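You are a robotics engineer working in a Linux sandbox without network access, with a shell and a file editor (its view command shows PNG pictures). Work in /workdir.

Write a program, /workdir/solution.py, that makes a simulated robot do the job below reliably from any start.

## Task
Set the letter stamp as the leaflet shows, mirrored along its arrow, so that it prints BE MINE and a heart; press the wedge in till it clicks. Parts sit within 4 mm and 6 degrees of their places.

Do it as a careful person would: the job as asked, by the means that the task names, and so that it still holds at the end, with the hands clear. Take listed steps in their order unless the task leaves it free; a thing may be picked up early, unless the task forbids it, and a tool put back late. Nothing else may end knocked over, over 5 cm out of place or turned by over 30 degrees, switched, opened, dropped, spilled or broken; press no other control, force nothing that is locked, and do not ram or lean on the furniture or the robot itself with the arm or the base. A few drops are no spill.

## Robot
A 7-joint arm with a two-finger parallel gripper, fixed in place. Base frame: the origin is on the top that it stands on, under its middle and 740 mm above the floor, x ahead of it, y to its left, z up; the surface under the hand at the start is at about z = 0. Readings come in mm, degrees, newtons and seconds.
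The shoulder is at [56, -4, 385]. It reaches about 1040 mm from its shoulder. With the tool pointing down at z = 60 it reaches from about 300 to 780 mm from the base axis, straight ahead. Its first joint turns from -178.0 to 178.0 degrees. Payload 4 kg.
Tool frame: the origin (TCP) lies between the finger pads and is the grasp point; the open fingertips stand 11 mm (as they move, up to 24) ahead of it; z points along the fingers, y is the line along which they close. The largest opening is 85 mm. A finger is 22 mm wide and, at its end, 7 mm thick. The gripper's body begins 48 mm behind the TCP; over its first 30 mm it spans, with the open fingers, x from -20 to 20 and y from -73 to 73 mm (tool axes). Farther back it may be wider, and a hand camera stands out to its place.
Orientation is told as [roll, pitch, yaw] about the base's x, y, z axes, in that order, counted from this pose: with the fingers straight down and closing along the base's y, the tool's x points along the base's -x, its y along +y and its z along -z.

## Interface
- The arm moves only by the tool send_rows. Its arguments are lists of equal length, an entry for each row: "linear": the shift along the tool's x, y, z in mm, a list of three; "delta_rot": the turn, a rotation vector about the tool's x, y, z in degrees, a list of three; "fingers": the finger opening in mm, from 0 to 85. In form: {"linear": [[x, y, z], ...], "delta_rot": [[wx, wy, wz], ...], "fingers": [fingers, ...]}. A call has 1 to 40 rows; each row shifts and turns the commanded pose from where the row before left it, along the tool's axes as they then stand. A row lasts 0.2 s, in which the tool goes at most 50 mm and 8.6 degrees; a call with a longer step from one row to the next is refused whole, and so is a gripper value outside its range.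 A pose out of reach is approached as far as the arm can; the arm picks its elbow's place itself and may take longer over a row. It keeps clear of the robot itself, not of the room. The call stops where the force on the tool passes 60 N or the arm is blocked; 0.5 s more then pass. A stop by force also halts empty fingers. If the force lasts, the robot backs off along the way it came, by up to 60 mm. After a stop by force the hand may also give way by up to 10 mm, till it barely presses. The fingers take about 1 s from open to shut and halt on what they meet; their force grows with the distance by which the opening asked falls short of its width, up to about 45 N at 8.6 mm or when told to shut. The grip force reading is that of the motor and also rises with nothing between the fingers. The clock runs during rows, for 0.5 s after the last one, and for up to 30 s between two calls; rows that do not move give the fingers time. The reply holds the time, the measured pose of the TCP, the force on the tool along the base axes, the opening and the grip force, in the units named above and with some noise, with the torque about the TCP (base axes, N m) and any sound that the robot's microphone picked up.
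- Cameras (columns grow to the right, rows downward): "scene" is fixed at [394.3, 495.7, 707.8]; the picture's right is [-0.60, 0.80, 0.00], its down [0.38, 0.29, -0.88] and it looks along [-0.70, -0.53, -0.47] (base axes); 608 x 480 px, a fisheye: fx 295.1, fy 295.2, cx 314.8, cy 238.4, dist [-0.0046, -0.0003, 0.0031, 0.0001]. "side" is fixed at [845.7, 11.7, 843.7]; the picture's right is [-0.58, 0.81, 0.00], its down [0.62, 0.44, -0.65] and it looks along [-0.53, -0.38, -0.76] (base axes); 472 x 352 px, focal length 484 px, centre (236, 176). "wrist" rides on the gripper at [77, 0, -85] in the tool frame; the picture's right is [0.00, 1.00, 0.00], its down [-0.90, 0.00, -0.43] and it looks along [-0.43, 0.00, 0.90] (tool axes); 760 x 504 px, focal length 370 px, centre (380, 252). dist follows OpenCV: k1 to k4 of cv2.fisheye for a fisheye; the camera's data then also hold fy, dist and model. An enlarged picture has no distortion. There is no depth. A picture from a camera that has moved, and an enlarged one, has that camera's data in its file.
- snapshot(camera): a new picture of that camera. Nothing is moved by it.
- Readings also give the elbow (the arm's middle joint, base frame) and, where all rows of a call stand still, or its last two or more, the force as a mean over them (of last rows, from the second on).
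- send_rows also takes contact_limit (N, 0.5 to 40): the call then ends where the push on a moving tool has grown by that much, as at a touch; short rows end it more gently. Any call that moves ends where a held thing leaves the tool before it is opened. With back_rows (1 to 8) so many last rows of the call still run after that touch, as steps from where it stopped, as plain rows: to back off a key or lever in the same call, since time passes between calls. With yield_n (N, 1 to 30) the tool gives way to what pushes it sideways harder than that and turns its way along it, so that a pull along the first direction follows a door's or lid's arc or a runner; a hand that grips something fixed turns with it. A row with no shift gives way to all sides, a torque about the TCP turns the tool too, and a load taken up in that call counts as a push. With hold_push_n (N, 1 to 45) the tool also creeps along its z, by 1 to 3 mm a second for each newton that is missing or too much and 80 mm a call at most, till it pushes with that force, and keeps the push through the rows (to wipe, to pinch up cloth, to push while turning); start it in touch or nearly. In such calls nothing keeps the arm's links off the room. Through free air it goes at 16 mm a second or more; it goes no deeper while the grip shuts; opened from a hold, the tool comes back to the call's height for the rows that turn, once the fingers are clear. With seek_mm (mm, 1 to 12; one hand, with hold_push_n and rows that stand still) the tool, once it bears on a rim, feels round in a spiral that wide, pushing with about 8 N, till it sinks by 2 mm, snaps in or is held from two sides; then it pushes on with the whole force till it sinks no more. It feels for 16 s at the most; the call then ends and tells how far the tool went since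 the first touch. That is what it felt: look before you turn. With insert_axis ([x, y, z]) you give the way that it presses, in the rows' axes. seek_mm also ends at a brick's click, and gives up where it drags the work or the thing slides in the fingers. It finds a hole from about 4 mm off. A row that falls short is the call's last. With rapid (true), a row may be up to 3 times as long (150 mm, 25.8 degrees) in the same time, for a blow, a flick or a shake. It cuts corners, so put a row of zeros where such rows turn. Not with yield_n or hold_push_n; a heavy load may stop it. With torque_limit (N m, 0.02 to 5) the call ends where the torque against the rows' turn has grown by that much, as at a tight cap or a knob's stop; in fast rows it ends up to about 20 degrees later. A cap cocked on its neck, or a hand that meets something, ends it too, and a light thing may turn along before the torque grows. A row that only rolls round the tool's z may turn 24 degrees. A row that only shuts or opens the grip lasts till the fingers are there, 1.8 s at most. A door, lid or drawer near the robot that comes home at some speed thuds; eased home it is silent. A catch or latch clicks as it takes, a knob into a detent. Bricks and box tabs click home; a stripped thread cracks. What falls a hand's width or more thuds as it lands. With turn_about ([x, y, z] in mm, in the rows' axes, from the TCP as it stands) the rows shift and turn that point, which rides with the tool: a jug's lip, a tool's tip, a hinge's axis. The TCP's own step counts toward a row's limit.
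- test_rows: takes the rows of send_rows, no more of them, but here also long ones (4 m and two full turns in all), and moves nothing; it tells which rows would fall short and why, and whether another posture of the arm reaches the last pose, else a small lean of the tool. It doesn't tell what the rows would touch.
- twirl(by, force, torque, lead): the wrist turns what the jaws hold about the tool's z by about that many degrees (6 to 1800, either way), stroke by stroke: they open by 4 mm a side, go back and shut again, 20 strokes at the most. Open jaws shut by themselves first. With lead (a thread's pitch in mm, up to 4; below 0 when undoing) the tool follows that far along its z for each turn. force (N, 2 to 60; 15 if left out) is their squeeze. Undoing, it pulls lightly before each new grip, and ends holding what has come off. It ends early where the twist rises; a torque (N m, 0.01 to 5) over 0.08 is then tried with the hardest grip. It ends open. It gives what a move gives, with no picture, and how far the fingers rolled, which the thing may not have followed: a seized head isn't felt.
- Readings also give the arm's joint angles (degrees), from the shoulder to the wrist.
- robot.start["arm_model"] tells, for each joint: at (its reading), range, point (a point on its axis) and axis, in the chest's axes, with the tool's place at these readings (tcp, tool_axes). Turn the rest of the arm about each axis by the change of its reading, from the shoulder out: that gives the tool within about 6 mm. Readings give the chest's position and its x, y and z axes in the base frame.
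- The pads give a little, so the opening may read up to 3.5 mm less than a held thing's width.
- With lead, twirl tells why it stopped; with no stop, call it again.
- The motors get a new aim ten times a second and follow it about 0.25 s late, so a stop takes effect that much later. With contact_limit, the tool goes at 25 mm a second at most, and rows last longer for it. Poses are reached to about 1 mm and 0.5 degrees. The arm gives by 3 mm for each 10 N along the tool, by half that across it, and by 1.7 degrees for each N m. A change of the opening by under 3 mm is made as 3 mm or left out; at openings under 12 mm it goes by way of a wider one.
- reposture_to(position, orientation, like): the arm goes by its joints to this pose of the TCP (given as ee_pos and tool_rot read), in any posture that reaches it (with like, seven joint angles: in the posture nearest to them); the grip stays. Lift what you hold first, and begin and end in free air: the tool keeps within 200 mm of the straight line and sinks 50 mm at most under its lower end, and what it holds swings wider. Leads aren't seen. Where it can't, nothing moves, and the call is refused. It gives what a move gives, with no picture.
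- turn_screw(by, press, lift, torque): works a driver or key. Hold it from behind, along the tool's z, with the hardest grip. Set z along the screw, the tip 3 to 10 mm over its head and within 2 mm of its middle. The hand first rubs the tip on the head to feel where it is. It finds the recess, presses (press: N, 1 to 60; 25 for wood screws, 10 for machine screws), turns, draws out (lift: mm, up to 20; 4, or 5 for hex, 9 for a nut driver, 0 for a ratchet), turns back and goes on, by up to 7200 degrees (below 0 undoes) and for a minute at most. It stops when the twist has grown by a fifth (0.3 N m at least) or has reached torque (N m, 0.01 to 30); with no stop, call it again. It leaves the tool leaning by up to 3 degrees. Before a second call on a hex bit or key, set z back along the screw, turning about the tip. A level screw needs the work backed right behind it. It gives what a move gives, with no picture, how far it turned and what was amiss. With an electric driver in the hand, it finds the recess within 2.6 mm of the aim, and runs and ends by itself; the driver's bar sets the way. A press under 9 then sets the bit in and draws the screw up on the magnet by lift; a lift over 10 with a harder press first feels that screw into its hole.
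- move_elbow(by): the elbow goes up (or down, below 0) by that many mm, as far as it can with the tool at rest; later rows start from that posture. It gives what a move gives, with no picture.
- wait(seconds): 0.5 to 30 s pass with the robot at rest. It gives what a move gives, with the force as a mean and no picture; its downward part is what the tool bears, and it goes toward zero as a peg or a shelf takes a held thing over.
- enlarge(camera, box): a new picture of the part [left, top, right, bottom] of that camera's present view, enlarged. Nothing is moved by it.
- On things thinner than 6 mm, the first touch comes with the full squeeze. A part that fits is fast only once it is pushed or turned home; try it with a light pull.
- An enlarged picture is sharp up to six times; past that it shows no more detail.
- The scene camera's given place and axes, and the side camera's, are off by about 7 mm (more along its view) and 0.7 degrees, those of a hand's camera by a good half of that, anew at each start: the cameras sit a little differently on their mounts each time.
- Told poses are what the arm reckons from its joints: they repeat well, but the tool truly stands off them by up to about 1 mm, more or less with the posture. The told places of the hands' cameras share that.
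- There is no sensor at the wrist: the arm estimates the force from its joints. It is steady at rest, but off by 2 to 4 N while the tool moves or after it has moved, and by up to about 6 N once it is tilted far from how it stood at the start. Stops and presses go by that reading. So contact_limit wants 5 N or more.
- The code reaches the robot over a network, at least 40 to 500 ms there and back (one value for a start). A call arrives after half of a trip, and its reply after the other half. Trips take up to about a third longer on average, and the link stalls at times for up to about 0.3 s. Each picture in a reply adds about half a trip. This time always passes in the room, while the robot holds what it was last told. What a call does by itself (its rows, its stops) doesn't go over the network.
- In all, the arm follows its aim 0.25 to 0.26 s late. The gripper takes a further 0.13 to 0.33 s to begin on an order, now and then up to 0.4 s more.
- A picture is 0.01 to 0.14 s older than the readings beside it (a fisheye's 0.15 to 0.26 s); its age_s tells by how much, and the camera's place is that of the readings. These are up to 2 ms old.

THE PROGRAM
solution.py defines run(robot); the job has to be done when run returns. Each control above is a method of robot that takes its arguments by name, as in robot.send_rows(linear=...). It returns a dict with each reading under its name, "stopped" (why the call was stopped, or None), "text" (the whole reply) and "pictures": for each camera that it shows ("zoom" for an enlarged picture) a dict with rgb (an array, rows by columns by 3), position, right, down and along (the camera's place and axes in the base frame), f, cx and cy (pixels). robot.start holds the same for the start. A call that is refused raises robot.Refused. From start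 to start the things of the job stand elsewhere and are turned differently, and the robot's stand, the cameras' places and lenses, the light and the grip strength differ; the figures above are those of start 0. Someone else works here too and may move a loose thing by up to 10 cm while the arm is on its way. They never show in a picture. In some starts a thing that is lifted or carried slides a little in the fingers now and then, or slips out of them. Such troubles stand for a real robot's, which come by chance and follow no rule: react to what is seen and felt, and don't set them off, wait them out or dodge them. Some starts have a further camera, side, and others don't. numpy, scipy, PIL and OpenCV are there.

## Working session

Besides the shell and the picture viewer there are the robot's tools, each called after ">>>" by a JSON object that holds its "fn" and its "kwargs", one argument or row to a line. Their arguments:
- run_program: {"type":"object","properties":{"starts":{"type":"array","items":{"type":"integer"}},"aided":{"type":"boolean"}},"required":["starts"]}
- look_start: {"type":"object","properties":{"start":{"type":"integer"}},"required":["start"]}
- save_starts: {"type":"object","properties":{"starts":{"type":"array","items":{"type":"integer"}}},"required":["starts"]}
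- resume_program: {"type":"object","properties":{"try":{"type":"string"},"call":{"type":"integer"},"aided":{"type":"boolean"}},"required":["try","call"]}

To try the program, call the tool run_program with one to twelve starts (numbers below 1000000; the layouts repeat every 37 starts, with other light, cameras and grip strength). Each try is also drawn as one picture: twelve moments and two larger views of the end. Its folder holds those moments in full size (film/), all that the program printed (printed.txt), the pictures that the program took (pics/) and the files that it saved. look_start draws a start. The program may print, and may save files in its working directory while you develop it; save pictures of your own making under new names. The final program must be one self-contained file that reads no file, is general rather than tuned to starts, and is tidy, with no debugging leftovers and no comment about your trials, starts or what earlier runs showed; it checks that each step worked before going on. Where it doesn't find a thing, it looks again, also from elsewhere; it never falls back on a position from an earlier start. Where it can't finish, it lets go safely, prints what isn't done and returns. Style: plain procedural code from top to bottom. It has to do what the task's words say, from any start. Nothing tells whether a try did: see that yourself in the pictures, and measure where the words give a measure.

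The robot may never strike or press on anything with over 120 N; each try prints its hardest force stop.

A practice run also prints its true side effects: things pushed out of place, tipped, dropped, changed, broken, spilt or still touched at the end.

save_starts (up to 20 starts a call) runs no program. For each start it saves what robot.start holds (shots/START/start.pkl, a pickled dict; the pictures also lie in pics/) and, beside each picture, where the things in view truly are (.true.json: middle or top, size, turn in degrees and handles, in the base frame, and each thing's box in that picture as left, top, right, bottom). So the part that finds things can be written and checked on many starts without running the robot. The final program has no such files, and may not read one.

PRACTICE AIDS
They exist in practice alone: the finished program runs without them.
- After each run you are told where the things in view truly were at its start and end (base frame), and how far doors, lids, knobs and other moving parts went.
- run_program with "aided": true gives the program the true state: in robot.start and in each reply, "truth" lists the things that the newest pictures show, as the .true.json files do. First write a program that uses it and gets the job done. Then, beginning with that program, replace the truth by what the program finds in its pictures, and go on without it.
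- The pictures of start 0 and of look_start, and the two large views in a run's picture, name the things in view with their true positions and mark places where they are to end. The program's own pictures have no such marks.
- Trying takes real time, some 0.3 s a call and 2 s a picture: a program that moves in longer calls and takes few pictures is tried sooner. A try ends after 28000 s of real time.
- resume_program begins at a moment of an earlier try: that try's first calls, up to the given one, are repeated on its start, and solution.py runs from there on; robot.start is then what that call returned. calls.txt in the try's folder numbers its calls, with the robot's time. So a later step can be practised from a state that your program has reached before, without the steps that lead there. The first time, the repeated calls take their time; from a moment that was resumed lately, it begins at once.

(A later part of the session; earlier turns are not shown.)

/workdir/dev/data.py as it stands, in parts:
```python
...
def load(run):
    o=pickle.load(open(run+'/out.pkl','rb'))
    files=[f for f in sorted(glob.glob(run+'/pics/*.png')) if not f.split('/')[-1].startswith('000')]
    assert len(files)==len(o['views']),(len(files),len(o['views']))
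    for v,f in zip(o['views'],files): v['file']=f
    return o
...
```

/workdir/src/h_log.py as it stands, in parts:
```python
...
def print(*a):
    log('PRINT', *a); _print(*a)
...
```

View /workdir/runs/020_start22/film.png

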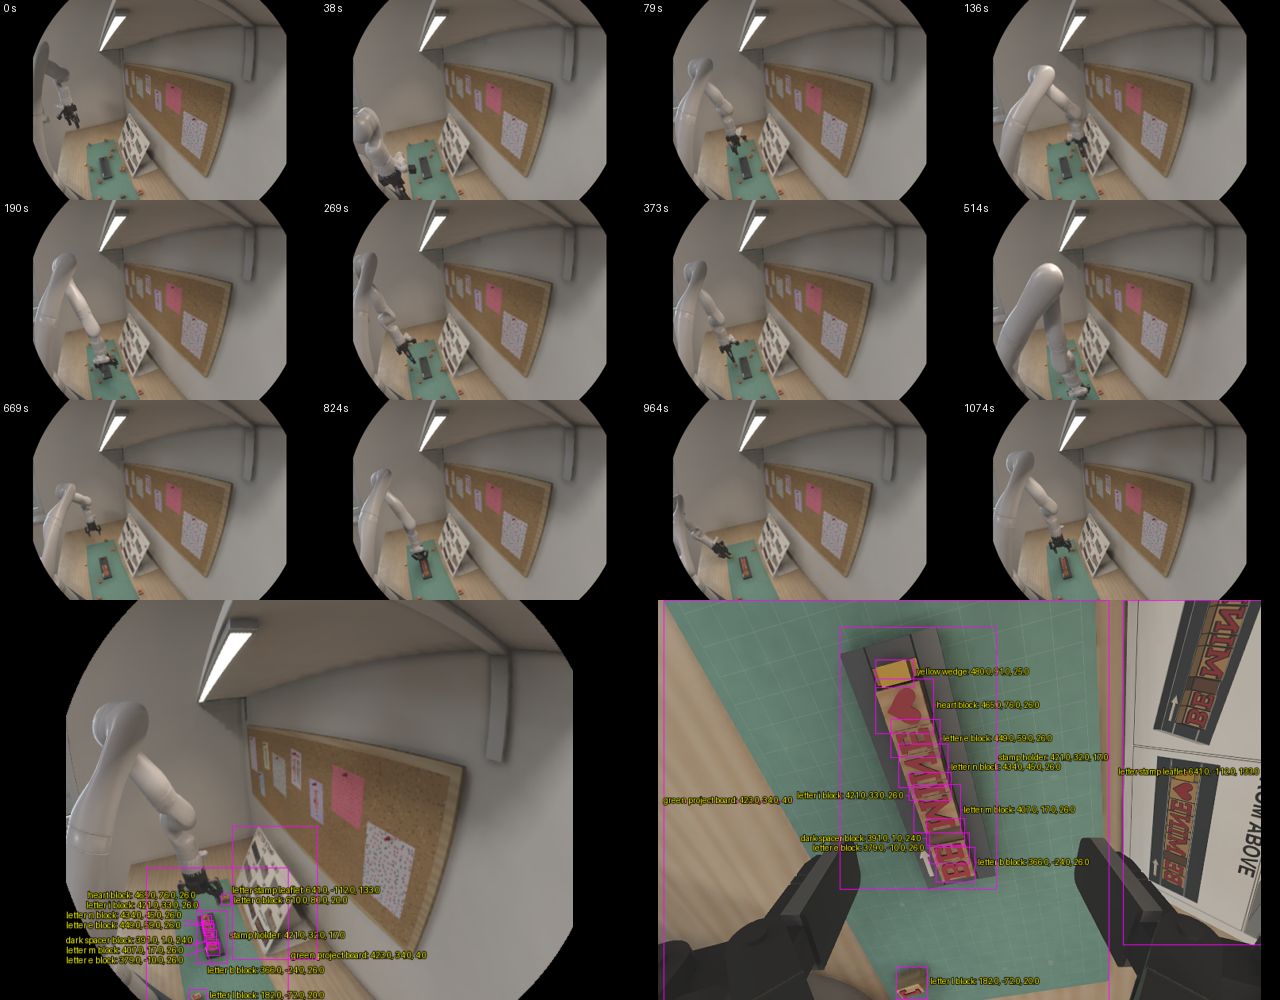

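>>> {"fn": "run_program", "kwargs": {
  "starts": [4,8,10,16,21,31,32,36],
  "aided": true
}}

```text
start 4: the program ran to its end; ended at 1153 s after 895 calls; force stops 0; side effects: none; picture: runs/021_start4/film.png
truly, at the start (base frame, mm): letter b block middle [122.0, 816.0, 17.0], turned -67.0 degrees; letter e block middle [212.0, 466.0, 20.0], turned -84.0 degrees; dark spacer block middle [112.0, 381.0, 7.0], turned 91.0 degrees; letter m block middle [305.0, 433.0, 20.0], turned -143.0 degrees; letter i block middle [154.0, 593.0, 20.0], turned 50.0 degrees; letter n block middle [177.0, 812.0, 20.0], turned -114.0 degrees; letter e block middle [403.0, 440.0, 20.0], turned -33.0 degrees; heart block middle [127.0, 480.0, 18.0], turned -35.0 degrees; yellow wedge middle [203.0, 600.0, 14.0], turned 18.0 degrees; stamp holder middle [275.0, 571.0, 17.0], turned -90.0 degrees; letter l block middle [180.0, 328.0, 20.0], turned -78.0 degrees; green project board middle [275.0, 573.0, 4.0], turned -90.0 degrees; letter stamp leaflet middle [537.0, 573.0, 133.0], turned -90.0 degrees
truly, at the end (base frame, mm): letter b block middle [275.0, 493.0, 26.0], turned -90.0 degrees; letter e block middle [275.0, 611.0, 26.0], turned -90.0 degrees; dark spacer block middle [275.0, 528.0, 24.0], turned 90.0 degrees; letter m block middle [275.0, 551.0, 26.0], turned -90.0 degrees; letter i block middle [275.0, 572.0, 26.0], turned 90.0 degrees; letter n block middle [275.0, 589.0, 26.0], turned -90.0 degrees; letter e block middle [275.0, 512.0, 26.0], turned -90.0 degrees; heart block middle [275.0, 634.0, 26.0], turned -90.0 degrees; yellow wedge middle [275.0, 655.0, 25.0], turned 90.0 degrees; stamp holder middle [275.0, 572.0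, 17.0], turned -90.0 degrees; green project board middle [275.0, 573.0, 4.0], turned -90.0 degrees; letter o block middle [375.0, 738.0, 20.0], turned -100.0 degrees; letter l block middle [180.0, 328.0, 20.0], turned -78.0 degrees; letter stamp leaflet middle [537.0, 573.0, 133.0], turned -90.0 degrees
Setback: the B slipped out of the fingers
Setback: the arm fell short of its aim
Setback: the wedge is not to be found
Setback: the wedge is not to be found
Setback: the wedge is not to be found
Setback: the wedge is not to be found
Setback: the wedge is not to be found
Setback: the wedge is not to be found
Setback: the wedge is not to be found
Setback: the wedge is not to be found
Setback: the wedge is not to be found
Setback: the wedge is not to be found
Setback: the wedge is not to be found
Setback: the wedge is not to be found
Not done: setting wedge, and pressing the wedge home.
row 8 cpu 47

start 8: the program ran to its end; ended at 2109 s after 1640 calls; force stops 0; side effects: none; picture: runs/021_start8/film.png
truly, at the start (base frame, mm): letter b block middle [511.0, 237.0, 20.0], turned 28.0 degrees; letter e block middle [430.0, 76.0, 20.0], turned -68.0 degrees; dark spacer block middle [350.0, -179.0, 18.0], turned 130.0 degrees; letter m block middle [553.0, -76.0, 20.0], turned 67.0 degrees; letter i block middle [751.0, 311.0, 17.0], turned -37.0 degrees; letter n block middle [527.0, 297.0, 12.0], turned -106.0 degrees; letter e block middle [599.0, 27.0, 20.0], turned 143.0 degrees; heart block middle [264.0, -96.0, 20.0], turned 133.0 degrees; yellow wedge middle [495.0, 165.0, 14.0], turned -164.0 degrees; letter stamp leaflet middle [689.0, -139.0, 133.0], turned -135.0 degrees; stamp holder middle [528.0, 68.0, 17.0], turned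 -135.0 degrees; letter l block middle [288.0, -37.0, 20.0], turned -123.0 degrees; green project board middle [529.0, 69.0, 4.0], turned -135.0 degrees
truly, at the end (base frame, mm): letter b block middle [471.0, 12.0, 26.0], turned -135.0 degrees; letter e block middle [555.0, 95.0, 26.0], turned -135.0 degrees; dark spacer block middle [497.0, 37.0, 24.0], turned -135.0 degrees; letter m block middle [513.0, 53.0, 26.0], turned -135.0 degrees; letter i block middle [528.0, 68.0, 26.0], turned 45.0 degrees; letter n block middle [540.0, 80.0, 26.0], turned -135.0 degrees; letter e block middle [486.0, 26.0, 26.0], turned -135.0 degrees; heart block middle [571.0, 111.0, 26.0], turned -135.0 degrees; yellow wedge middle [587.0, 127.0, 25.0], turned 45.0 degrees; stamp holder middle [528.0, 68.0, 17.0], turned -135.0 degrees; green project board middle [529.0, 69.0, 4.0], turned -135.0 degrees; letter o block middle [716.0, 115.0, 20.0], turned -145.0 degrees; letter l block middle [289.0, -37.0, 20.0], turned -123.0 degrees; letter stamp leaflet middle [689.0, -139.0, 133.0], turned -135.0 degrees
Setback: the spacer slipped out of the fingers
Setback: the I slipped out of the fingers
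Setback: the I slipped out of the fingers
Setback: the I slipped out of the fingers
Setback: the heart slipped out of the fingers
The stamp is set, and its wedge has clicked home.
row 9 cpu 56

start 10: the program ran to its end; ended at 2215 s after 1656 calls; force stops 0; side effects: none; picture: runs/021_start10/film.png
truly, at the start (base frame, mm): letter b block middle [235.0, 727.0, 20.0], turned -170.0 degrees; letter e block middle [226.0, 214.0, 20.0], turned 37.0 degrees; dark spacer block middle [207.0, 334.0, 18.0], turned 34.0 degrees; letter m block middle [422.0, 573.0, 20.0], turned -107.0 degrees; letter i block middle [186.0, 651.0, 20.0], turned -176.0 degrees; letter n block middle [446.0, 829.0, 20.0], turned -97.0 degrees; letter e block middle [452.0, 455.0, 20.0], turned -128.0 degrees; heart block middle [450.0, 205.0, 20.0], turned 26.0 degrees; yellow wedge middle [181.0, 718.0, 13.0], turned -166.0 degrees; letter stamp leaflet middle [591.0, 487.0, 133.0], turned -89.0 degrees; letter l block middle [230.0, 278.0, 20.0], turned -78.0 degrees
truly, at the end (base frame, mm): letter b block middle [325.0, 442.0, 26.0], turned -90.0 degrees; letter e block middle [325.0, 462.0, 26.0], turned -90.0 degrees; dark spacer block middle [325.0, 478.0, 24.0], turned 90.0 degrees; letter m block middle [325.0, 500.0, 26.0], turned -90.0 degrees; letter i block middle [325.0, 521.0, 26.0], turned -90.0 degrees; letter n block middle [325.0, 539.0, 26.0], turned -90.0 degrees; letter e block middle [325.0, 560.0, 26.0], turned -90.0 degrees; heart block middle [325.0, 583.0, 26.0], turned -90.0 degrees; yellow wedge middle [325.0, 604.0, 25.0], turned -90.0 degrees; stamp holder middle [325.0, 521.0, 17.0], turned -90.0 degrees; letter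 o block middle [425.0, 688.0, 20.0], turned -100.0 degrees; green project board middle [325.0, 523.0, 4.0], turned -90.0 degrees
Setback: the M slipped out of the fingers
Setback: the I is no longer where it was
Setback: the I has slid in the fingers
Setback: the wedge slipped out of the fingers
Setback: the arm fell short of its aim
Setback: the wedge is not to be found
Setback: the wedge is not to be found
Setback: the wedge is not to be found
Setback: the wedge is not to be found
Setback: the wedge is not to be found
Setback: the wedge is not to be found
Setback: the wedge is not to be found
Setback: the wedge is not to be found
Setback: the wedge is not to be found
Setback: the wedge is not to be found
Setback: the wedge is not to be found
Not done: setting wedge, and pressing the wedge home.
row 8 cpu 131

start 16: the program ran to its end; ended at 878 s after 668 calls; force stops 0; side effects: none; picture: runs/021_start16/film.png
truly, at the start (base frame, mm): letter b block middle [425.0, -743.0, 11.0], turned -126.0 degrees; letter e block middle [113.0, -334.0, 20.0], turned -83.0 degrees; dark spacer block middle [-3.0, -248.0, 18.0], turned -111.0 degrees; letter m block middle [86.0, -602.0, 20.0], turned -52.0 degrees; letter i block middle [339.0, -546.0, 20.0], turned -149.0 degrees; letter n block middle [333.0, -756.0, 20.0], turned 21.0 degrees; letter e block middle [151.0, -650.0, 20.0], turned -152.0 degrees; heart block middle [-120.0, -405.0, 20.0], turned 11.0 degrees; yellow wedge middle [247.0, -545.0, 14.0], turned 165.0 degrees; letter l block middle [34.0, -288.0, 20.0], turned 147.0 degrees; stamp holder middle [139.0, -528.0, 17.0], turned 135.0 degrees; green project board middle [140.0, -529.0, 4.0], turned 135.0 degrees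; letter stamp leaflet middle [-21.0, -746.0, 133.0], turned 134.0 degrees; letter o block middle [186.0, -716.0, 20.0], turned 125.0 degrees
truly, at the end (base frame, mm): letter b block middle [83.0, -472.0, 26.0], turned 135.0 degrees; letter e block middle [166.0, -555.0, 26.0], turned 135.0 degrees; dark spacer block middle [108.0, -497.0, 24.0], turned -45.0 degrees; letter m block middle [124.0, -513.0, 26.0], turned 135.0 degrees; letter i block middle [139.0, -528.0, 26.0], turned -45.0 degrees; letter n block middle [151.0, -540.0, 26.0], turned 135.0 degrees; letter e block middle [97.0, -486.0, 26.0], turned 135.0 degrees; heart block middle [183.0, -571.0, 26.0], turned 135.0 degrees; yellow wedge middle [198.0, -587.0, 25.0], turned 135.0 degrees; stamp holder middle [139.0, -528.0, 17.0], turned 135.0 degrees; green project board middle [140.0, -529.0, 4.0], turned 135.0 degrees; letter o block middle [186.0, -716.0, 20.0], turned 125.0 degrees; letter l block middle [34.0, -288.0, 20.0], turned 147.0 degrees; letter stamp leaflet middle [-21.0, -746.0, 133.0], turned 134.0 degrees
The stamp is set, and its wedge has clicked home.
row 9 cpu 34

start 21: the program ran to its end; ended at 890 s after 598 calls; force stops 0; side effects: none; picture: runs/021_start21/film.png
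truly, at the start (base frame, mm): letter b block middle [482.0, 221.0, 20.0], turned 90.0 degrees; letter e block middle [456.0, -159.0, 12.0], turned -121.0 degrees; dark spacer block middle [296.0, 88.0, 18.0], turned 31.0 degrees; letter m block middle [402.0, 6.0, 20.0], turned -29.0 degrees; letter i block middle [645.0, 383.0, 20.0], turned -70.0 degrees; letter n block middle [423.0, 230.0, 20.0], turned -145.0 degrees; letter e block middle [678.0, 105.0, 20.0], turned -161.0 degrees; heart block middle [287.0, -65.0, 20.0], turned -42.0 degrees; yellow wedge middle [661.0, 476.0, 9.0], turned 64.0 degrees; stamp holder middle [528.0, 139.0, 17.0], turned -135.0 degrees; green project board middle [529.0, 140.0, 4.0], turned -135.0 degrees; letter l block middle [289.0, 34.0, 20.0], turned -123.0 degrees; letter o block middle [716.0, 186.0, 20.0], turned -145.0 degrees; letter stamp leaflet middle [739.0, -32.0, 133.0], turned -133.0 degrees
truly, at the end (base frame, mm): letter b block middle [472.0, 82.0, 26.0], turned -135.0 degrees; letter e block middle [486.0, 96.0, 26.0], turned -135.0 degrees; dark spacer block middle [497.0, 108.0, 24.0], turned 45.0 degrees; letter m block middle [513.0, 124.0, 26.0], turned -135.0 degrees; letter i block middle [527.0, 139.0, 26.0], turned -135.0 degrees; letter n block middle [540.0, 151.0, 26.0], turned -135.0 degrees; letter e block middle [555.0, 165.0, 26.0], turned -135.0 degrees; heart block middle [571.0, 182.0, 26.0], turned -135.0 degrees; yellow wedge middle [587.0, 197.0, 25.0], turned 45.0 degrees; stamp holder middle [528.0, 138.0, 17.0], turned -135.0 degrees; green project board middle [529.0, 140.0, 4.0], turned -135.0 degrees; letter o block middle [716.0, 186.0, 20.0], turned -145.0 degrees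; letter stamp leaflet middle [739.0, -32.0, 133.0], turned -133.0 degrees; letter l block middle [289.0, 34.0, 20.0], turned -123.0 degrees
The stamp is set, and its wedge has clicked home.
row 9 cpu 31

start 31: the program ran to its end; ended at 1123 s after 751 calls; force stops 0; side effects: none; picture: runs/021_start31/film.png
truly, at the start (base frame, mm): letter b block middle [591.0, 267.0, 20.0], turned 17.0 degrees; letter e block middle [271.0, 50.0, 9.0], turned -87.0 degrees; dark spacer block middle [310.0, -14.0, 18.0], turned 31.0 degrees; letter m block middle [527.0, -67.0, 20.0], turned -141.0 degrees; letter i block middle [565.0, 317.0, 17.0], turned -147.0 degrees; letter n block middle [756.0, 246.0, 16.0], turned -40.0 degrees; letter e block middle [629.0, 175.0, 20.0], turned 63.0 degrees; heart block middle [422.0, 119.0, 20.0], turned -135.0 degrees; yellow wedge middle [660.0, 240.0, 14.0], turned -8.0 degrees; stamp holder middle [492.0, 32.0, 17.0], turned -135.0 degrees; green project board middle [494.0, 34.0, 4.0], turned -135.0 degrees; letter o block middle [681.0, 80.0, 20.0], turned -145.0 degrees; letter stamp leaflet middle [600.0, -231.0, 133.0], turned -136.0 degrees
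truly, at the end (base frame, mm): letter b block middle [437.0, -24.0, 26.0], turned -135.0 degrees; letter e block middle [520.0, 59.0, 26.0], turned -135.0 degrees; dark spacer block middle [461.0, 2.0, 24.0], turned 45.0 degrees; letter m block middle [477.0, 17.0, 26.0], turned -135.0 degrees; letter i block middle [492.0, 32.0, 26.0], turned -135.0 degrees; letter n block middle [505.0, 45.0, 26.0], turned -135.0 degrees; letter e block middle [450.0, -10.0, 26.0], turned -135.0 degrees; heart block middle [536.0, 76.0, 26.0], turned -135.0 degrees; yellow wedge middle [551.0, 91.0, 25.0], turned 45.0 degrees; stamp holder middle [492.0, 32.0, 17.0], turned -135.0 degrees; green project board middle [494.0, 34.0, 4.0], turned -135.0 degrees; letter o block middle [681.0, 80.0, 20.0], turned -145.0 degrees; letter stamp leaflet middle [600.0, -231.0, 133.0], turned -136.0 degrees; letter l block middle [253.0, -72.0, 20.0], turned -123.0 degrees
Setback: the fingers did not get hold of the E
The stamp is set, and its wedge has clicked home.
row 9 cpu 46

start 32: the program ran to its end; ended at 1417 s after 1062 calls; force stops 0; side effects: none; picture: runs/021_start32/film.png
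truly, at the start (base frame, mm): letter b block middle [569.0, 284.0, 20.0], turned 82.0 degrees; letter e block middle [437.0, 73.0, 20.0], turned -132.0 degrees; dark spacer block middle [483.0, -154.0, 18.0], turned 170.0 degrees; letter m block middle [542.0, -65.0, 20.0], turned 117.0 degrees; letter i block middle [650.0, 313.0, 20.0], turned 172.0 degrees; letter n block middle [839.0, 205.0, 20.0], turned -41.0 degrees; letter e block middle [680.0, 236.0, 20.0], turned -95.0 degrees; heart block middle [354.0, -154.0, 17.0], turned -27.0 degrees; yellow wedge middle [827.0, 323.0, 6.0], turned 7.0 degrees; letter l block middle [324.0, -1.0, 20.0], turned -123.0 degrees; stamp holder middle [563.0, 103.0, 17.0], turned -135.0 degrees; letter stamp leaflet middle [821.0, -20.0, 133.0], turned -135.0 degrees; green project board middle [564.0, 105.0, 4.0], turned -135.0 degrees
truly, at the end (base frame, mm): letter b block middle [507.0, 47.0, 26.0], turned -135.0 degrees; letter e block middle [521.0, 61.0, 26.0], turned -135.0 degrees; dark spacer block middle [532.0, 72.0, 24.0], turned -135.0 degrees; letter m block middle [548.0, 88.0, 26.0], turned -135.0 degrees; letter i block middle [563.0, 103.0, 26.0], turned -135.0 degrees; letter n block middle [575.0, 116.0, 26.0], turned -135.0 degrees; letter e block middle [590.0, 130.0, 26.0], turned -135.0 degrees; heart block middle [607.0, 146.0, 26.0], turned -135.0 degrees; yellow wedge middle [622.0, 162.0, 25.0], turned 45.0 degrees; letter o block middle [752.0, 150.0, 20.0], turned -145.0 degrees; stamp holder middle [563.0, 103.0, 17.0], turned -135.0 degrees; green project board middle [564.0, 104.0, 4.0], turned -135.0 degrees; letter stamp leaflet middle [821.0, -20.0, 133.0], turned -135.0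 degrees
Setback: the heart slipped out of the fingers
Setback: the wedge slipped out of the fingers
Setback: the arm fell short of its aim
Setback: the wedge slipped out of the fingers
Setback: the arm fell short of its aim
Setback: the wedge is not to be found
Setback: the wedge is not to be found
Setback: the wedge is not to be found
Setback: the wedge is not to be found
Setback: the wedge is not to be found
Setback: the wedge is not to be found
Setback: the wedge is not to be found
Setback: the wedge is not to be found
Setback: the wedge is not to be found
Not done: setting wedge, and pressing the wedge home.
row 8 cpu 56

start 36: the simulator could not run this start; take another
```

```bash
cd /workdir; for s in 4 10 32; do echo == $s; grep -v -E "fit_level|strange_spots \[\]|track_holder" runs/021_start$s/log.txt | grep -n -m1 -B14 -A8 "not to be found" | cut -c1-200; done
```

```text
== 4
136- 715.2 #561  > pick_up  wedge@[ 15.3 -97.3  19. ] y88.4 t0.0 plan w20 o36 stage False
137- 738.5 #576   lower 0.9 [0.9, -0.5, 1.9] None
138- 744.8 #581  > insert 
139- 749.8 #586   in hand True [0.1 0.1 0.4] [-0.  -0.8  0.1] 0.77 20.0
140- 756.0 #590   lower 0.9 [-0.1, -1.7, 4.3] None
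141- 760.3 #593   TEXT ['heard: snap'] snap
142- 766.3 #596   SHORT [13.  0.] [70. 75. -7. 40.  7. 64. 16.] time_s: 766.3 ee_pos: [274.5, 661.6, 48.2] tool_rot: [-0.1, 1.0, -89.9] wrist_force: [1.2, -0.4, 4.7] torque: [0.08, 0.11, -0.11] openin
143- 766.3 #596   ! insert the arm fell short of its aim
144- 766.3 #596  PRINT Setback: the arm fell short of its aim
145- 766.3 #596  LOOP
146- 776.6 #602  REPOSTURE [ 61.  23. -12.  96.   5.  60.  16.] [ 66.  12.  -4. 116.   1.  32.  -1.]
147- 778.8 #602  > look_round  [-83.5  -0.   25. ]
148- 786.0 #608  LOOP
149- 786.0 #608  > overview 
150: 815.4 #631  PRINT Setback: the wedge is not to be found
151- 815.4 #631  LOOP
152- 815.4 #631  > overview 
153- 842.1 #655  PRINT Setback: the wedge is not to be found
154- 842.1 #655  LOOP
155- 842.1 #655  > overview 
156- 873.8 #680  PRINT Setback: the wedge is not to be found
157- 873.8 #680  LOOP
158- 873.8 #680  > overview 
== 10
320-1792.2 #1348   TEXT ['heard: snap'] snap
321-1798.2 #1351   SHORT [14.  0.] [65. 70. -3. 52.  3. 57. 22.] time_s: 1798.2 ee_pos: [324.7, 609.1, 49.5] tool_rot: [0.0, 0.6, -90.0] wrist_force: [0.9, 2.7, -0.1] torque: [-0.36, 0.3, -0.08] openi
322-1798.2 #1351   ! insert the arm fell short of its aim
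323-1798.2 #1351  PRINT Setback: the arm fell short of its aim
324-1798.2 #1351  LOOP
325-1808.4 #1357  REPOSTURE [58. 23. -8. 96.  3. 60. 24.] [ 61.  12.  -2. 116.   1.  31.  -1.]
326-1810.6 #1357  > look_round  [-82.9   0.   25. ]
327-1820.9 #1365  LOOP
328-1820.9 #1365  > overview 
329-1854.2 #1390  strange_spots [[ 401.3 -166.3   15. ] | [ 429.3 -168.4   15. ]]
330-1854.2 #1390  > examine  [ 401.3 -166.3   15. ]
331-1879.0 #1404   recognise [heart@[ 425.1 -161.3    2.8] y178.2 t145.5 f0.02 c222 m1.48 | O@[ 424.4 -166.4    2.8] y141.6 t133.1 f0.02 c216 m1.44 | M@[ 423.6 -164.     8.4] y-35.9 t114.2 f0.01 c214 
332-1885.8 #1408   recognise [L@[ 405.  -168.8   30.1] y154.4 t132.4 f0.01 c81 m1.23 | L@[ 409.5 -177.    27.9] y-122.1 t97.2 f0.03 c69 m1.07 | O@[ 410.  -175.3   30.8] y157.8 t131.6 f0.01 c66 m1.01]
333-1885.8 #1408  > examine  [ 429.3 -168.4   15. ]
334:1890.5 #1411  PRINT Setback: the wedge is not to be found
335-1890.5 #1411  LOOP
336-1890.5 #1411  > overview 
337-1925.0 #1436  PRINT Setback: the wedge is not to be found
338-1925.0 #1436  LOOP
339-1925.0 #1436  > overview 
340-1949.5 #1457  PRINT Setback: the wedge is not to be found
341-1949.5 #1457  LOOP
342-1949.5 #1457  > overview 
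== 32
223-1110.5 #816   lower 1.0 [0.1, -1.8, -1.5] None
224-1116.9 #821  > insert 
225-1120.3 #825   in hand True [ 0.1  0.4 -0.6] [ 0.   0.9 -0. ] 0.70 20.2
226-1124.3 #829   STOP stopped in row 10: the force on the tool changed by  [1.0, -0.1, -0.9] 20.2
227-1128.1 #830   lower 2.2 [1.7, 0.5, 1.9] None
228-1130.3 #832   TEXT ['heard: snap'] snap
229-1136.3 #835   SHORT [14.  0.] [ 21.  62.   9.  73. -10.  46.  36.] time_s: 1136.3 ee_pos: [624.9, 166.8, 49.1] tool_rot: [0.0, -0.9, -135.0] wrist_force: [2.5, -0.3, -1.3] torque: [0.06, 0.48, 0.1
230-1136.3 #835   ! insert the arm fell short of its aim
231-1136.3 #835  PRINT Setback: the arm fell short of its aim
232-1136.3 #835  LOOP
233-1145.8 #841  REPOSTURE [20. 23. 11. 96. -4. 62. 38.] [ 12.  12.   0. 116.  -0.  32.   1.]
234-1148.4 #841  > look_round  [-82.6  -0.   25. ]
235-1154.7 #846  LOOP
236-1154.7 #846  > overview 
237:1184.3 #872  PRINT Setback: the wedge is not to be found
238-1184.3 #872  LOOP
239-1184.3 #872  > overview 
240-1216.5 #897  strange_spots [[-320.9  218.5   15. ]]
241-1216.5 #897  > examine  [-320.9  218.5   15. ]
242-1224.0 #901  PRINT Setback: the wedge is not to be found
243-1224.0 #901  LOOP
244-1224.0 #901  > overview 
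245-1251.6 #925  PRINT Setback: the wedge is not to be found
```

```bash
cd /workdir && for s in 4 8 10 32; do echo == $s; grep -B4 -A1 -E "PRINT Setback: the \w+ (slipped|has slid)" runs/021_start$s/log.txt | grep -v -E "LOOP|^--|strange_spots|PRINT" | cut -c1-170; done
```

```text
== 4
 257.1 #196   track_holder 0.93
 257.1 #197   in hand True [-0.1  0.  -1.4] [ 0.  -2.4 -0.1] 0.83 30.0
 257.1 #198   STOP stopped in row 3: the held thing left the tool; the  [-0.1, -0.4, 0.8] 18.4
 258.6 #198   ! insert the B slipped out of the fingers
== 8
 298.1 #232   lower 0.6 [0.5, -0.3, 0.8] None
 304.4 #237  > insert 
 304.4 #238   STOP stopped in row 11: the held thing left the tool; the [-0.5, -1.0, 0.4] 18.0
 307.1 #238   ! insert the spacer slipped out of the fingers
 431.7 #335  > put_down  [-145.5  -75.7   20. ] y137.9 t0.0
 431.7 #336   POSTURE [-26.  74. -46.  86.  -1.  34. 100.]
 431.7 #336   STOP stopped in row 10: the held thing left the tool; the [3.5, -2.0, -0.3] 0.0
 434.3 #336   ! put_down the I slipped out of the fingers
 497.2 #375   lower 0.7 [0.9, -1.9, 2.5] None
 503.5 #380  > put_down  [-145.5  -75.7   20. ] y-51.6 t0.0
 510.3 #384   ! put_down the I slipped out of the fingers
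1691.8 #1294   lower 0.5 [1.3, 0.4, 1.0] None
1696.5 #1299   STOP stopped in row 5: the held thing left the tool; the  [-0.5, 1.9, -0.6] 18.5
1697.9 #1299   ! pick_up the I slipped out of the fingers
1915.3 #1470  > put_down  [142.3  76.8  20. ] y-91.5 t0.0
1918.5 #1473   in hand True [0.3 0.3 3.8] [-0.1 -1.3  0.1] 0.66 30.0
1918.5 #1474   STOP stopped in row 3: the held thing left the tool; the  [-0.1, -1.2, 0.7] 18.0
1919.8 #1474   ! put_down the heart slipped out of the fingers
== 10
 352.0 #277   lower 0.5 [0.1, 1.8, -0.8] None
 357.0 #282   STOP stopped in row 4: the held thing left the tool; the  [1.0, 2.1, 0.3] 17.6
 358.3 #282   ! pick_up the M slipped out of the fingers
1268.4 #950  > insert 
1275.0 #955   track_holder 0.88
1275.0 #956   in hand True [ 0.2  0.  10.7] [ 0.1 48.6 -0.1] 0.75 30.1
1275.0 #956   ! insert the I has slid in the fingers
1715.6 #1294   lower 0.3 [0.5, 2.1, -0.5] None
1722.0 #1299  > insert 
1722.0 #1300   STOP stopped in row 4: the held thing left the tool; the  [-0.7, 2.4, -1.6] 9.0
1723.6 #1300   ! insert the wedge slipped out of the fingers
== 32
 569.4 #423   lower 0.7 [-0.3, -2.4, 0.6] None
 576.0 #428  > insert 
 579.0 #430   STOP stopped in row 7: the held thing left the tool; the  [-1.2, -1.9, 0.1] 18.0
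 580.8 #430   ! insert the heart slipped out of the fingers
 687.8 #522   lower 0.8 [-1.8, -1.0, -1.5] None
 694.4 #527  > put_down  [-92.1 -95.5  14. ] y-39.5 t90.0
 694.4 #528   STOP stopped in row 6: the held thing left the tool; the  [-0.5, 0.0, -0.8] 7.2
 696.0 #528   ! put_down the wedge slipped out of the fingers
1003.1 #737  > put_down  [-20.1 -95.4  19. ] y-86.2 t0.0
1005.8 #741   in hand True [-0.3 -0.1  0. ] [ 0.  -0.2 -0. ] 0.69 11.9
1009.5 #745   STOP stopped in row 7: the held thing left the tool; the  [1.0, -0.1, -1.8] 0.0
1011.3 #745   ! put_down the wedge slipped out of the fingers
```

```bash
cd /workdir && sed -n 588,598p runs/021_start4/calls.txt | cut -c1-250; echo; grep -v -E "fit_level|strange_spots \[\]|track_holder|LOOP|POSTURE| lower [01]\.|in hand True" runs/021_start8/log.txt | awk '$1>430 && $1<1700' | cut -c1-135 | head -90
```

```text
588 752.4 s send_rows
589 753.6 s send_rows
590 756.0 s send_rows
591 758.1 s send_rows
592 760.3 s send_rows
593 762.5 s send_rows
594 764.1 s send_rows
595 765.1 s send_rows
596 766.3 s send_rows
597 767.5 s send_rows
598 768.4 s send_rows

 431.7 #335  > put_down  [-145.5  -75.7   20. ] y137.9 t0.0
 431.7 #336   STOP stopped in row 10: the held thing left the tool; the [3.5, -2.0, -0.3] 0.0
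 434.3 #336   ! put_down the I slipped out of the fingers
 434.3 #336  PRINT Setback: the I slipped out of the fingers
 434.3 #336  > look_round  [-147.1  -75.     0. ]
 444.2 #343   strange_spots [[-169.5  -41.7   15. ]]
 444.2 #343   > examine  [-169.5  -41.7   15. ]
 450.6 #349    recognise [I@[-167.7  -46.    23.3] y-51.7 t88.8 f0.71 c491 m2.13 | I@[-167.7  -46.    23.3] y128.3 t88.8 f0.71 c488 m2.
 466.4 #358    recognise [I@[-167.8  -45.9   23.4] y-51.6 t88.9 f0.70 c514 m2.17 | I@[-167.8  -45.9   23.4] y128.4 t88.9 f0.70 c511 m2.
 466.4 #358  staging_plan plan w11 o27 stage [-145.5  -75.7   20. ] y-51.6 t0.0
 466.4 #358  > pick_up  I@[-167.8  -45.9   23. ] y-51.6 t90.0 plan w11 o27 stage [-145.5  -75.7   20. ] y-51.6 t0.0
 503.5 #380  > put_down  [-145.5  -75.7   20. ] y-51.6 t0.0
 510.3 #384   ! put_down the I slipped out of the fingers
 510.3 #384  PRINT Setback: the I slipped out of the fingers
 510.3 #384  > look_round  [-145.5  -75.2    0. ]
 519.7 #392   strange_spots [[-145.5  -79.7   15. ]]
 519.7 #392   > examine  [-145.5  -79.7   15. ]
 533.2 #402    recognise [I@[-146.2  -77.    20.2] y-51.8 t1.5 f0.85 c867 m2.37 | I@[-146.2  -77.    20.2] y128.2 t1.5 f0.85 c867 m2.37
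 533.2 #402  staging_plan plan w30 o46 stage [-127.5  -94.7   20. ] y-71.8 t0.0
 533.2 #402  > pick_up  I@[-146.2  -77.    20. ] y-51.8 t0.0 plan w30 o46 stage [-127.5  -94.7   20. ] y-71.8 t0.0
 567.3 #424  > put_down  [-127.5  -94.7   20. ] y-71.8 t0.0
 583.6 #437   > examine  [-127.5  -94.7   18. ] []
 590.9 #444    recognise [I@[-127.   -95.    20.2] y-71.8 t1.3 f0.89 c733 m2.37 | I@[-127.   -95.1   20.2] y108.2 t1.3 f0.88 c730 m2.36
 590.9 #444  staging_plan plan w30 o46 stage [-127.5  -94.7   20. ] y-71.8 t0.0
 590.9 #444  > pick_up  I@[-127.  -95.   20.] y-71.8 t0.0 plan w30 o46 stage [-127.5  -94.7   20. ] y-71.8 t0.0
 619.5 #464  > put_down  [-127.5  -94.7   20. ] y-71.8 t0.0
 636.7 #478   > examine  [-127.5  -94.7   18. ] []
 653.0 #489    recognise [I@[-127.2  -93.    20. ] y107.7 t1.4 f0.81 c843 m2.34 | I@[-127.2  -93.    20. ] y-72.3 t1.4 f0.81 c843 m2.33
 653.0 #489  staging_plan plan w30 o46 stage [-145.5  -75.7   20. ] y107.7 t0.0
 653.0 #489  > pick_up  I@[-127.2  -93.    20. ] y107.7 t0.0 plan w30 o46 stage [-145.5  -75.7   20. ] y107.7 t0.0
 671.5 #504  > put_down  [-145.5  -75.7   20. ] y107.7 t0.0
 687.5 #517   > examine  [-145.5  -75.7   18. ] []
 698.6 #526    recognise [I@[-144.7  -77.7   20.2] y-72.4 t1.5 f0.83 c823 m2.30 | I@[-144.7  -77.7   20.2] y107.6 t1.5 f0.83 c822 m2.30
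 698.6 #526  staging_plan plan w11 o27 stage [-145.5  -75.7   20. ] y-52.4 t0.0
 698.6 #526  > pick_up  I@[-144.7  -77.7   20. ] y-72.4 t0.0 plan w11 o27 stage [-145.5  -75.7   20. ] y-52.4 t0.0
 723.1 #543  > put_down  [-145.5  -75.7   20. ] y-52.4 t0.0
 740.8 #557   > examine  [-145.5  -75.7   18. ] []
 755.5 #567    recognise [I@[-145.7  -74.9   20.3] y128.0 t0.5 f0.79 c855 m2.30 | I@[-145.7  -74.9   20.3] y-52.0 t0.3 f0.78 c852 m2.29
 755.5 #567  staging_plan plan w11 o27 stage [-145.5  -75.7   20. ] y128.0 t0.0
 755.5 #567  > pick_up  I@[-145.7  -74.9   20. ] y128.0 t0.0 plan w11 o27 stage [-145.5  -75.7   20. ] y128.0 t0.0
 775.1 #582  > put_down  [-145.5  -75.7   20. ] y128.0 t0.0
 791.2 #595   > examine  [-145.5  -75.7   18. ] []
 799.9 #603    recognise [I@[-145.8  -76.2   20.3] y128.1 t0.9 f0.83 c816 m2.37 | I@[-145.8  -76.2   20.3] y-51.9 t0.9 f0.83 c815 m2.37
 799.9 #603  staging_plan plan w30 o46 stage [-127.5  -94.7   20. ] y128.1 t0.0
 799.9 #603  > pick_up  I@[-145.8  -76.2   20. ] y128.1 t0.0 plan w30 o46 stage [-127.5  -94.7   20. ] y128.1 t0.0
 820.6 #619  > put_down  [-127.5  -94.7   20. ] y128.1 t0.0
 839.0 #633   > examine  [-127.5  -94.7   18. ] []
 851.6 #643    recognise [I@[-127.4  -94.1   19.8] y-51.9 t0.3 f0.86 c792 m2.41 | I@[-127.3  -94.1   19.7] y128.1 t0.3 f0.86 c791 m2.41
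 851.6 #643  staging_plan plan w11 o27 stage [-127.5  -94.7   20. ] y-51.9 t0.0
 851.6 #643  > pick_up  I@[-127.4  -94.1   20. ] y-51.9 t0.0 plan w11 o27 stage [-127.5  -94.7   20. ] y-51.9 t0.0
 870.6 #658  > put_down  [-127.5  -94.7   20. ] y-51.9 t0.0
 879.5 #665   lower 2.1 [-0.7, 0.0, 7.1] None
 887.1 #671   > examine  [-127.5  -94.7   18. ] []
 894.1 #677    recognise [I@[-127.3  -94.1   20.2] y-52.3 t0.4 f0.80 c800 m2.38 | I@[-127.3  -94.1   20.2] y127.7 t0.5 f0.80 c799 m2.38
 894.1 #677  staging_plan plan w30 o46 stage [-145.5  -75.7   20. ] y-52.3 t0.0
 894.1 #677  > pick_up  I@[-127.3  -94.1   20. ] y-52.3 t0.0 plan w30 o46 stage [-145.5  -75.7   20. ] y-52.3 t0.0
 904.3 #686   strange_spots [[-139.4 -145.7   15. ]]
 907.3 #688   > examine  [-139.4 -145.7   15. ]
 909.9 #691  staging_plan plan w30 o46 stage [-127.5  -94.7   20. ] y-52.2 t0.0
 909.9 #691  > pick_up  I@[-126.8  -94.6   20. ] y-52.2 t0.0 plan w30 o46 stage [-127.5  -94.7   20. ] y-52.2 t0.0
 929.2 #707  > put_down  [-127.5  -94.7   20. ] y-52.2 t0.0
 946.2 #721   > examine  [-127.5  -94.7   18. ] []
 956.2 #730    recognise [I@[-127.   -95.    19.8] y127.8 t0.7 f0.82 c811 m2.37 | I@[-127.   -95.    19.8] y-52.2 t0.7 f0.82 c810 m2.37
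 956.2 #730  staging_plan plan w30 o46 stage [-127.5  -94.7   20. ] y127.8 t0.0
 956.2 #730  > pick_up  I@[-127.  -95.   20.] y127.8 t0.0 plan w30 o46 stage [-127.5  -94.7   20. ] y127.8 t0.0
 976.6 #746  > put_down  [-127.5  -94.7   20. ] y127.8 t0.0
 994.6 #760   > examine  [-127.5  -94.7   18. ] []
1002.5 #767    recognise [I@[-127.8  -94.5   20.3] y-52.0 t1.4 f0.83 c844 m2.34 | I@[-127.8  -94.5   20.3] y128.0 t1.4 f0.83 c841 m2.34
1002.5 #767  staging_plan plan w30 o46 stage [-127.5  -94.7   20. ] y-72.0 t0.0
1002.5 #767  > pick_up  I@[-127.8  -94.5   20. ] y-52.0 t0.0 plan w30 o46 stage [-127.5  -94.7   20. ] y-72.0 t0.0
1022.8 #783  > put_down  [-127.5  -94.7   20. ] y-72.0 t0.0
1036.8 #794   > examine  [-127.5  -94.7   18. ] []
1056.0 #806    recognise [I@[-126.8  -96.    20. ] y108.1 t0.4 f0.83 c801 m2.31 | I@[-126.8  -96.    20. ] y-71.9 t0.4 f0.83 c799 m2.31
1056.0 #806  staging_plan plan w30 o46 stage [-127.5  -94.7   20. ] y108.1 t0.0
1056.0 #806  > pick_up  I@[-126.8  -96.    20. ] y108.1 t0.0 plan w30 o46 stage [-127.5  -94.7   20. ] y108.1 t0.0
1086.1 #826  > put_down  [-127.5  -94.7   20. ] y108.1 t0.0
1101.7 #839   > examine  [-127.5  -94.7   18. ] []
1111.8 #847    recognise [I@[-128.1  -95.3   20.4] y-71.7 t0.9 f0.82 c852 m2.41 | I@[-128.1  -95.3   20.4] y108.3 t0.9 f0.82 c845 m2.39
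1111.8 #847  staging_plan plan w30 o46 stage [-127.5  -94.7   20. ] y-71.7 t0.0
1111.8 #847  > pick_up  I@[-128.1  -95.3   20. ] y-71.7 t0.0 plan w30 o46 stage [-127.5  -94.7   20. ] y-71.7 t0.0
1135.7 #865  > put_down  [-127.5  -94.7   20. ] y-71.7 t0.0
1153.0 #879   > examine  [-127.5  -94.7   18. ] []
1169.2 #890    recognise [I@[-128.2  -93.6   19.9] y-72.2 t1.0 f0.87 c746 m2.43 | I@[-128.2  -93.6   19.9] y107.8 t1.0 f0.87 c745 m2.43
1169.2 #890  staging_plan plan w11 o27 stage [-127.5  -94.7   20. ] y-72.2 t0.0
1169.2 #890  > pick_up  I@[-128.2  -93.6   20. ] y-72.2 t0.0 plan w11 o27 stage [-127.5  -94.7   20. ] y-72.2 t0.0
1193.8 #908  > put_down  [-127.5  -94.7   20. ] y-72.2 t0.0
1202.5 #915   lower 2.2 [0.4, -0.1, 3.6] None
1210.3 #921   > examine  [-127.5  -94.7   18. ] []
1217.7 #928    recognise [I@[-127.4  -93.9   20.1] y107.8 t1.4 f0.82 c849 m2.38 | I@[-127.4  -93.9   20.1] y-72.2 t1.4 f0.82 c846 m2.38
1217.7 #928  staging_plan plan w11 o27 stage [-145.5  -75.7   20. ] y107.8 t0.0
```

```bash
cd /workdir && cat > solution.py <<'EOF'
import numpy as np
def run(robot):
    def show(r): print(r['time_s'], r['ee_pos'], r['tool_rot'], r['wrist_force'], r['opening'], r.get('heard'), r['text'].split('\n')[0][:200], [l for l in r['text'].split('\n') if 'push' in l or 'creep' in l or 'hold' in l])
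    show(robot.start)
    def rows(n, f, dz=0, **k):
        r = robot.send_rows(linear=[[0,0,dz]]*n, delta_rot=[[0,0,0]]*n, fingers=[f]*n, **k); show(r); return r
    rows(8, 8, hold_push_n=12)
    rows(8, 8, hold_push_n=20)
    rows(1, 30); rows(2, 30)
    rows(3, 30, -4)
    rows(2, 30)
EOF
python3 - <<'EOF'
import pickle,numpy as np
o=pickle.load(open('/workdir/runs/021_start4/out.pkl','rb'))
for v in o['views']:
    if 580<v['call']<600: print(v['call'], v['reply']['ee_pos'], v['reply']['tool_rot'])
EOF
```

```text
585 [275.0, 660.1, 88.8] [-0.2, -0.1, -90.1]
586 [275.0, 660.1, 88.8] [-0.2, -0.1, -90.1]
```

>>> {"fn": "resume_program", "kwargs": {
  "try": "021_start4",
  "call": 591,
  "aided": true
}}

```text
start 4: the program ran to its end; ended at 767 s after 6 calls; force stops 0; side effects: none; picture: runs/022_start4/film.png
truly, at the start (base frame, mm): letter b block middle [122.0, 816.0, 17.0], turned -67.0 degrees; letter e block middle [212.0, 466.0, 20.0], turned -84.0 degrees; dark spacer block middle [112.0, 381.0, 7.0], turned 91.0 degrees; letter m block middle [305.0, 433.0, 20.0], turned -143.0 degrees; letter i block middle [154.0, 593.0, 20.0], turned 50.0 degrees; letter n block middle [177.0, 812.0, 20.0], turned -114.0 degrees; letter e block middle [403.0, 440.0, 20.0], turned -33.0 degrees; heart block middle [127.0, 480.0, 18.0], turned -35.0 degrees; yellow wedge middle [203.0, 600.0, 14.0], turned 18.0 degrees; stamp holder middle [275.0, 571.0, 17.0], turned -90.0 degrees; letter l block middle [180.0, 328.0, 20.0], turned -78.0 degrees; green project board middle [275.0, 573.0, 4.0], turned -90.0 degrees; letter stamp leaflet middle [537.0, 573.0, 133.0], turned -90.0 degrees
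truly, at the end (base frame, mm): letter b block middle [275.0, 493.0, 26.0], turned -90.0 degrees; letter e block middle [275.0, 611.0, 26.0], turned -90.0 degrees; dark spacer block middle [275.0, 528.0, 24.0], turned 90.0 degrees; letter m block middle [275.0, 551.0, 26.0], turned -90.0 degrees; letter i block middle [275.0, 572.0, 26.0], turned 90.0 degrees; letter n block middle [275.0, 589.0, 26.0], turned -90.0 degrees; letter e block middle [275.0, 512.0, 26.0], turned -90.0 degrees; heart block middle [275.0, 634.0, 26.0], turned -90.0 degrees; yellow wedge middle [275.0, 655.0, 26.0], turned 90.0 degrees; stamp holder middle [275.0, 571.0, 17.0], turned -90.0 degrees; green project board middle [275.0, 573.0, 4.0], turned -90.0 degrees; letter o block middle [375.0, 738.0, 20.0], turned -100.0 degrees; letter stamp leaflet middle [537.0, 573.0, 133.0], turned -90.0 degrees; letter l block middle [180.0, 328.0, 20.0], turned -78.0 degrees
758.1 [274.4, 660.1, 52.5] [-0.3, 0.7, -90.0] [-1.0, -5.4, 11.2] 20.0 None time_s: 758.1 []
760.3 [274.4, 660.2, 52.5] [-0.3, 0.7, -90.0] [-1.1, -6.1, 12.6] 20.0 None time_s: 760.3 []
762.5 [274.6, 660.4, 52.3] [-0.3, 0.6, -90.0] [-2.2, -9.4, 19.8] 20.0 None time_s: 762.5 []
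764.2 [274.6, 660.5, 51.5] [-0.4, 0.6, -90.0] [-0.2, -0.9, 2.1] 30.0 None time_s: 764.2 []
765.1 [274.6, 660.5, 51.7] [-0.4, 0.6, -90.0] [-0.1, -0.9, 2.2] 30.0 None time_s: 765.1 []
766.3 [274.7, 660.3, 52.7] [-0.3, 0.6, -90.0] [0.6, -1.2, 0.2] 30.0 None time_s: 766.3 []
767.3 [274.7, 660.4, 52.7] [-0.4, 0.6, -90.0] [0.4, -1.1, 0.4] 30.0 None time_s: 767.3 []
```

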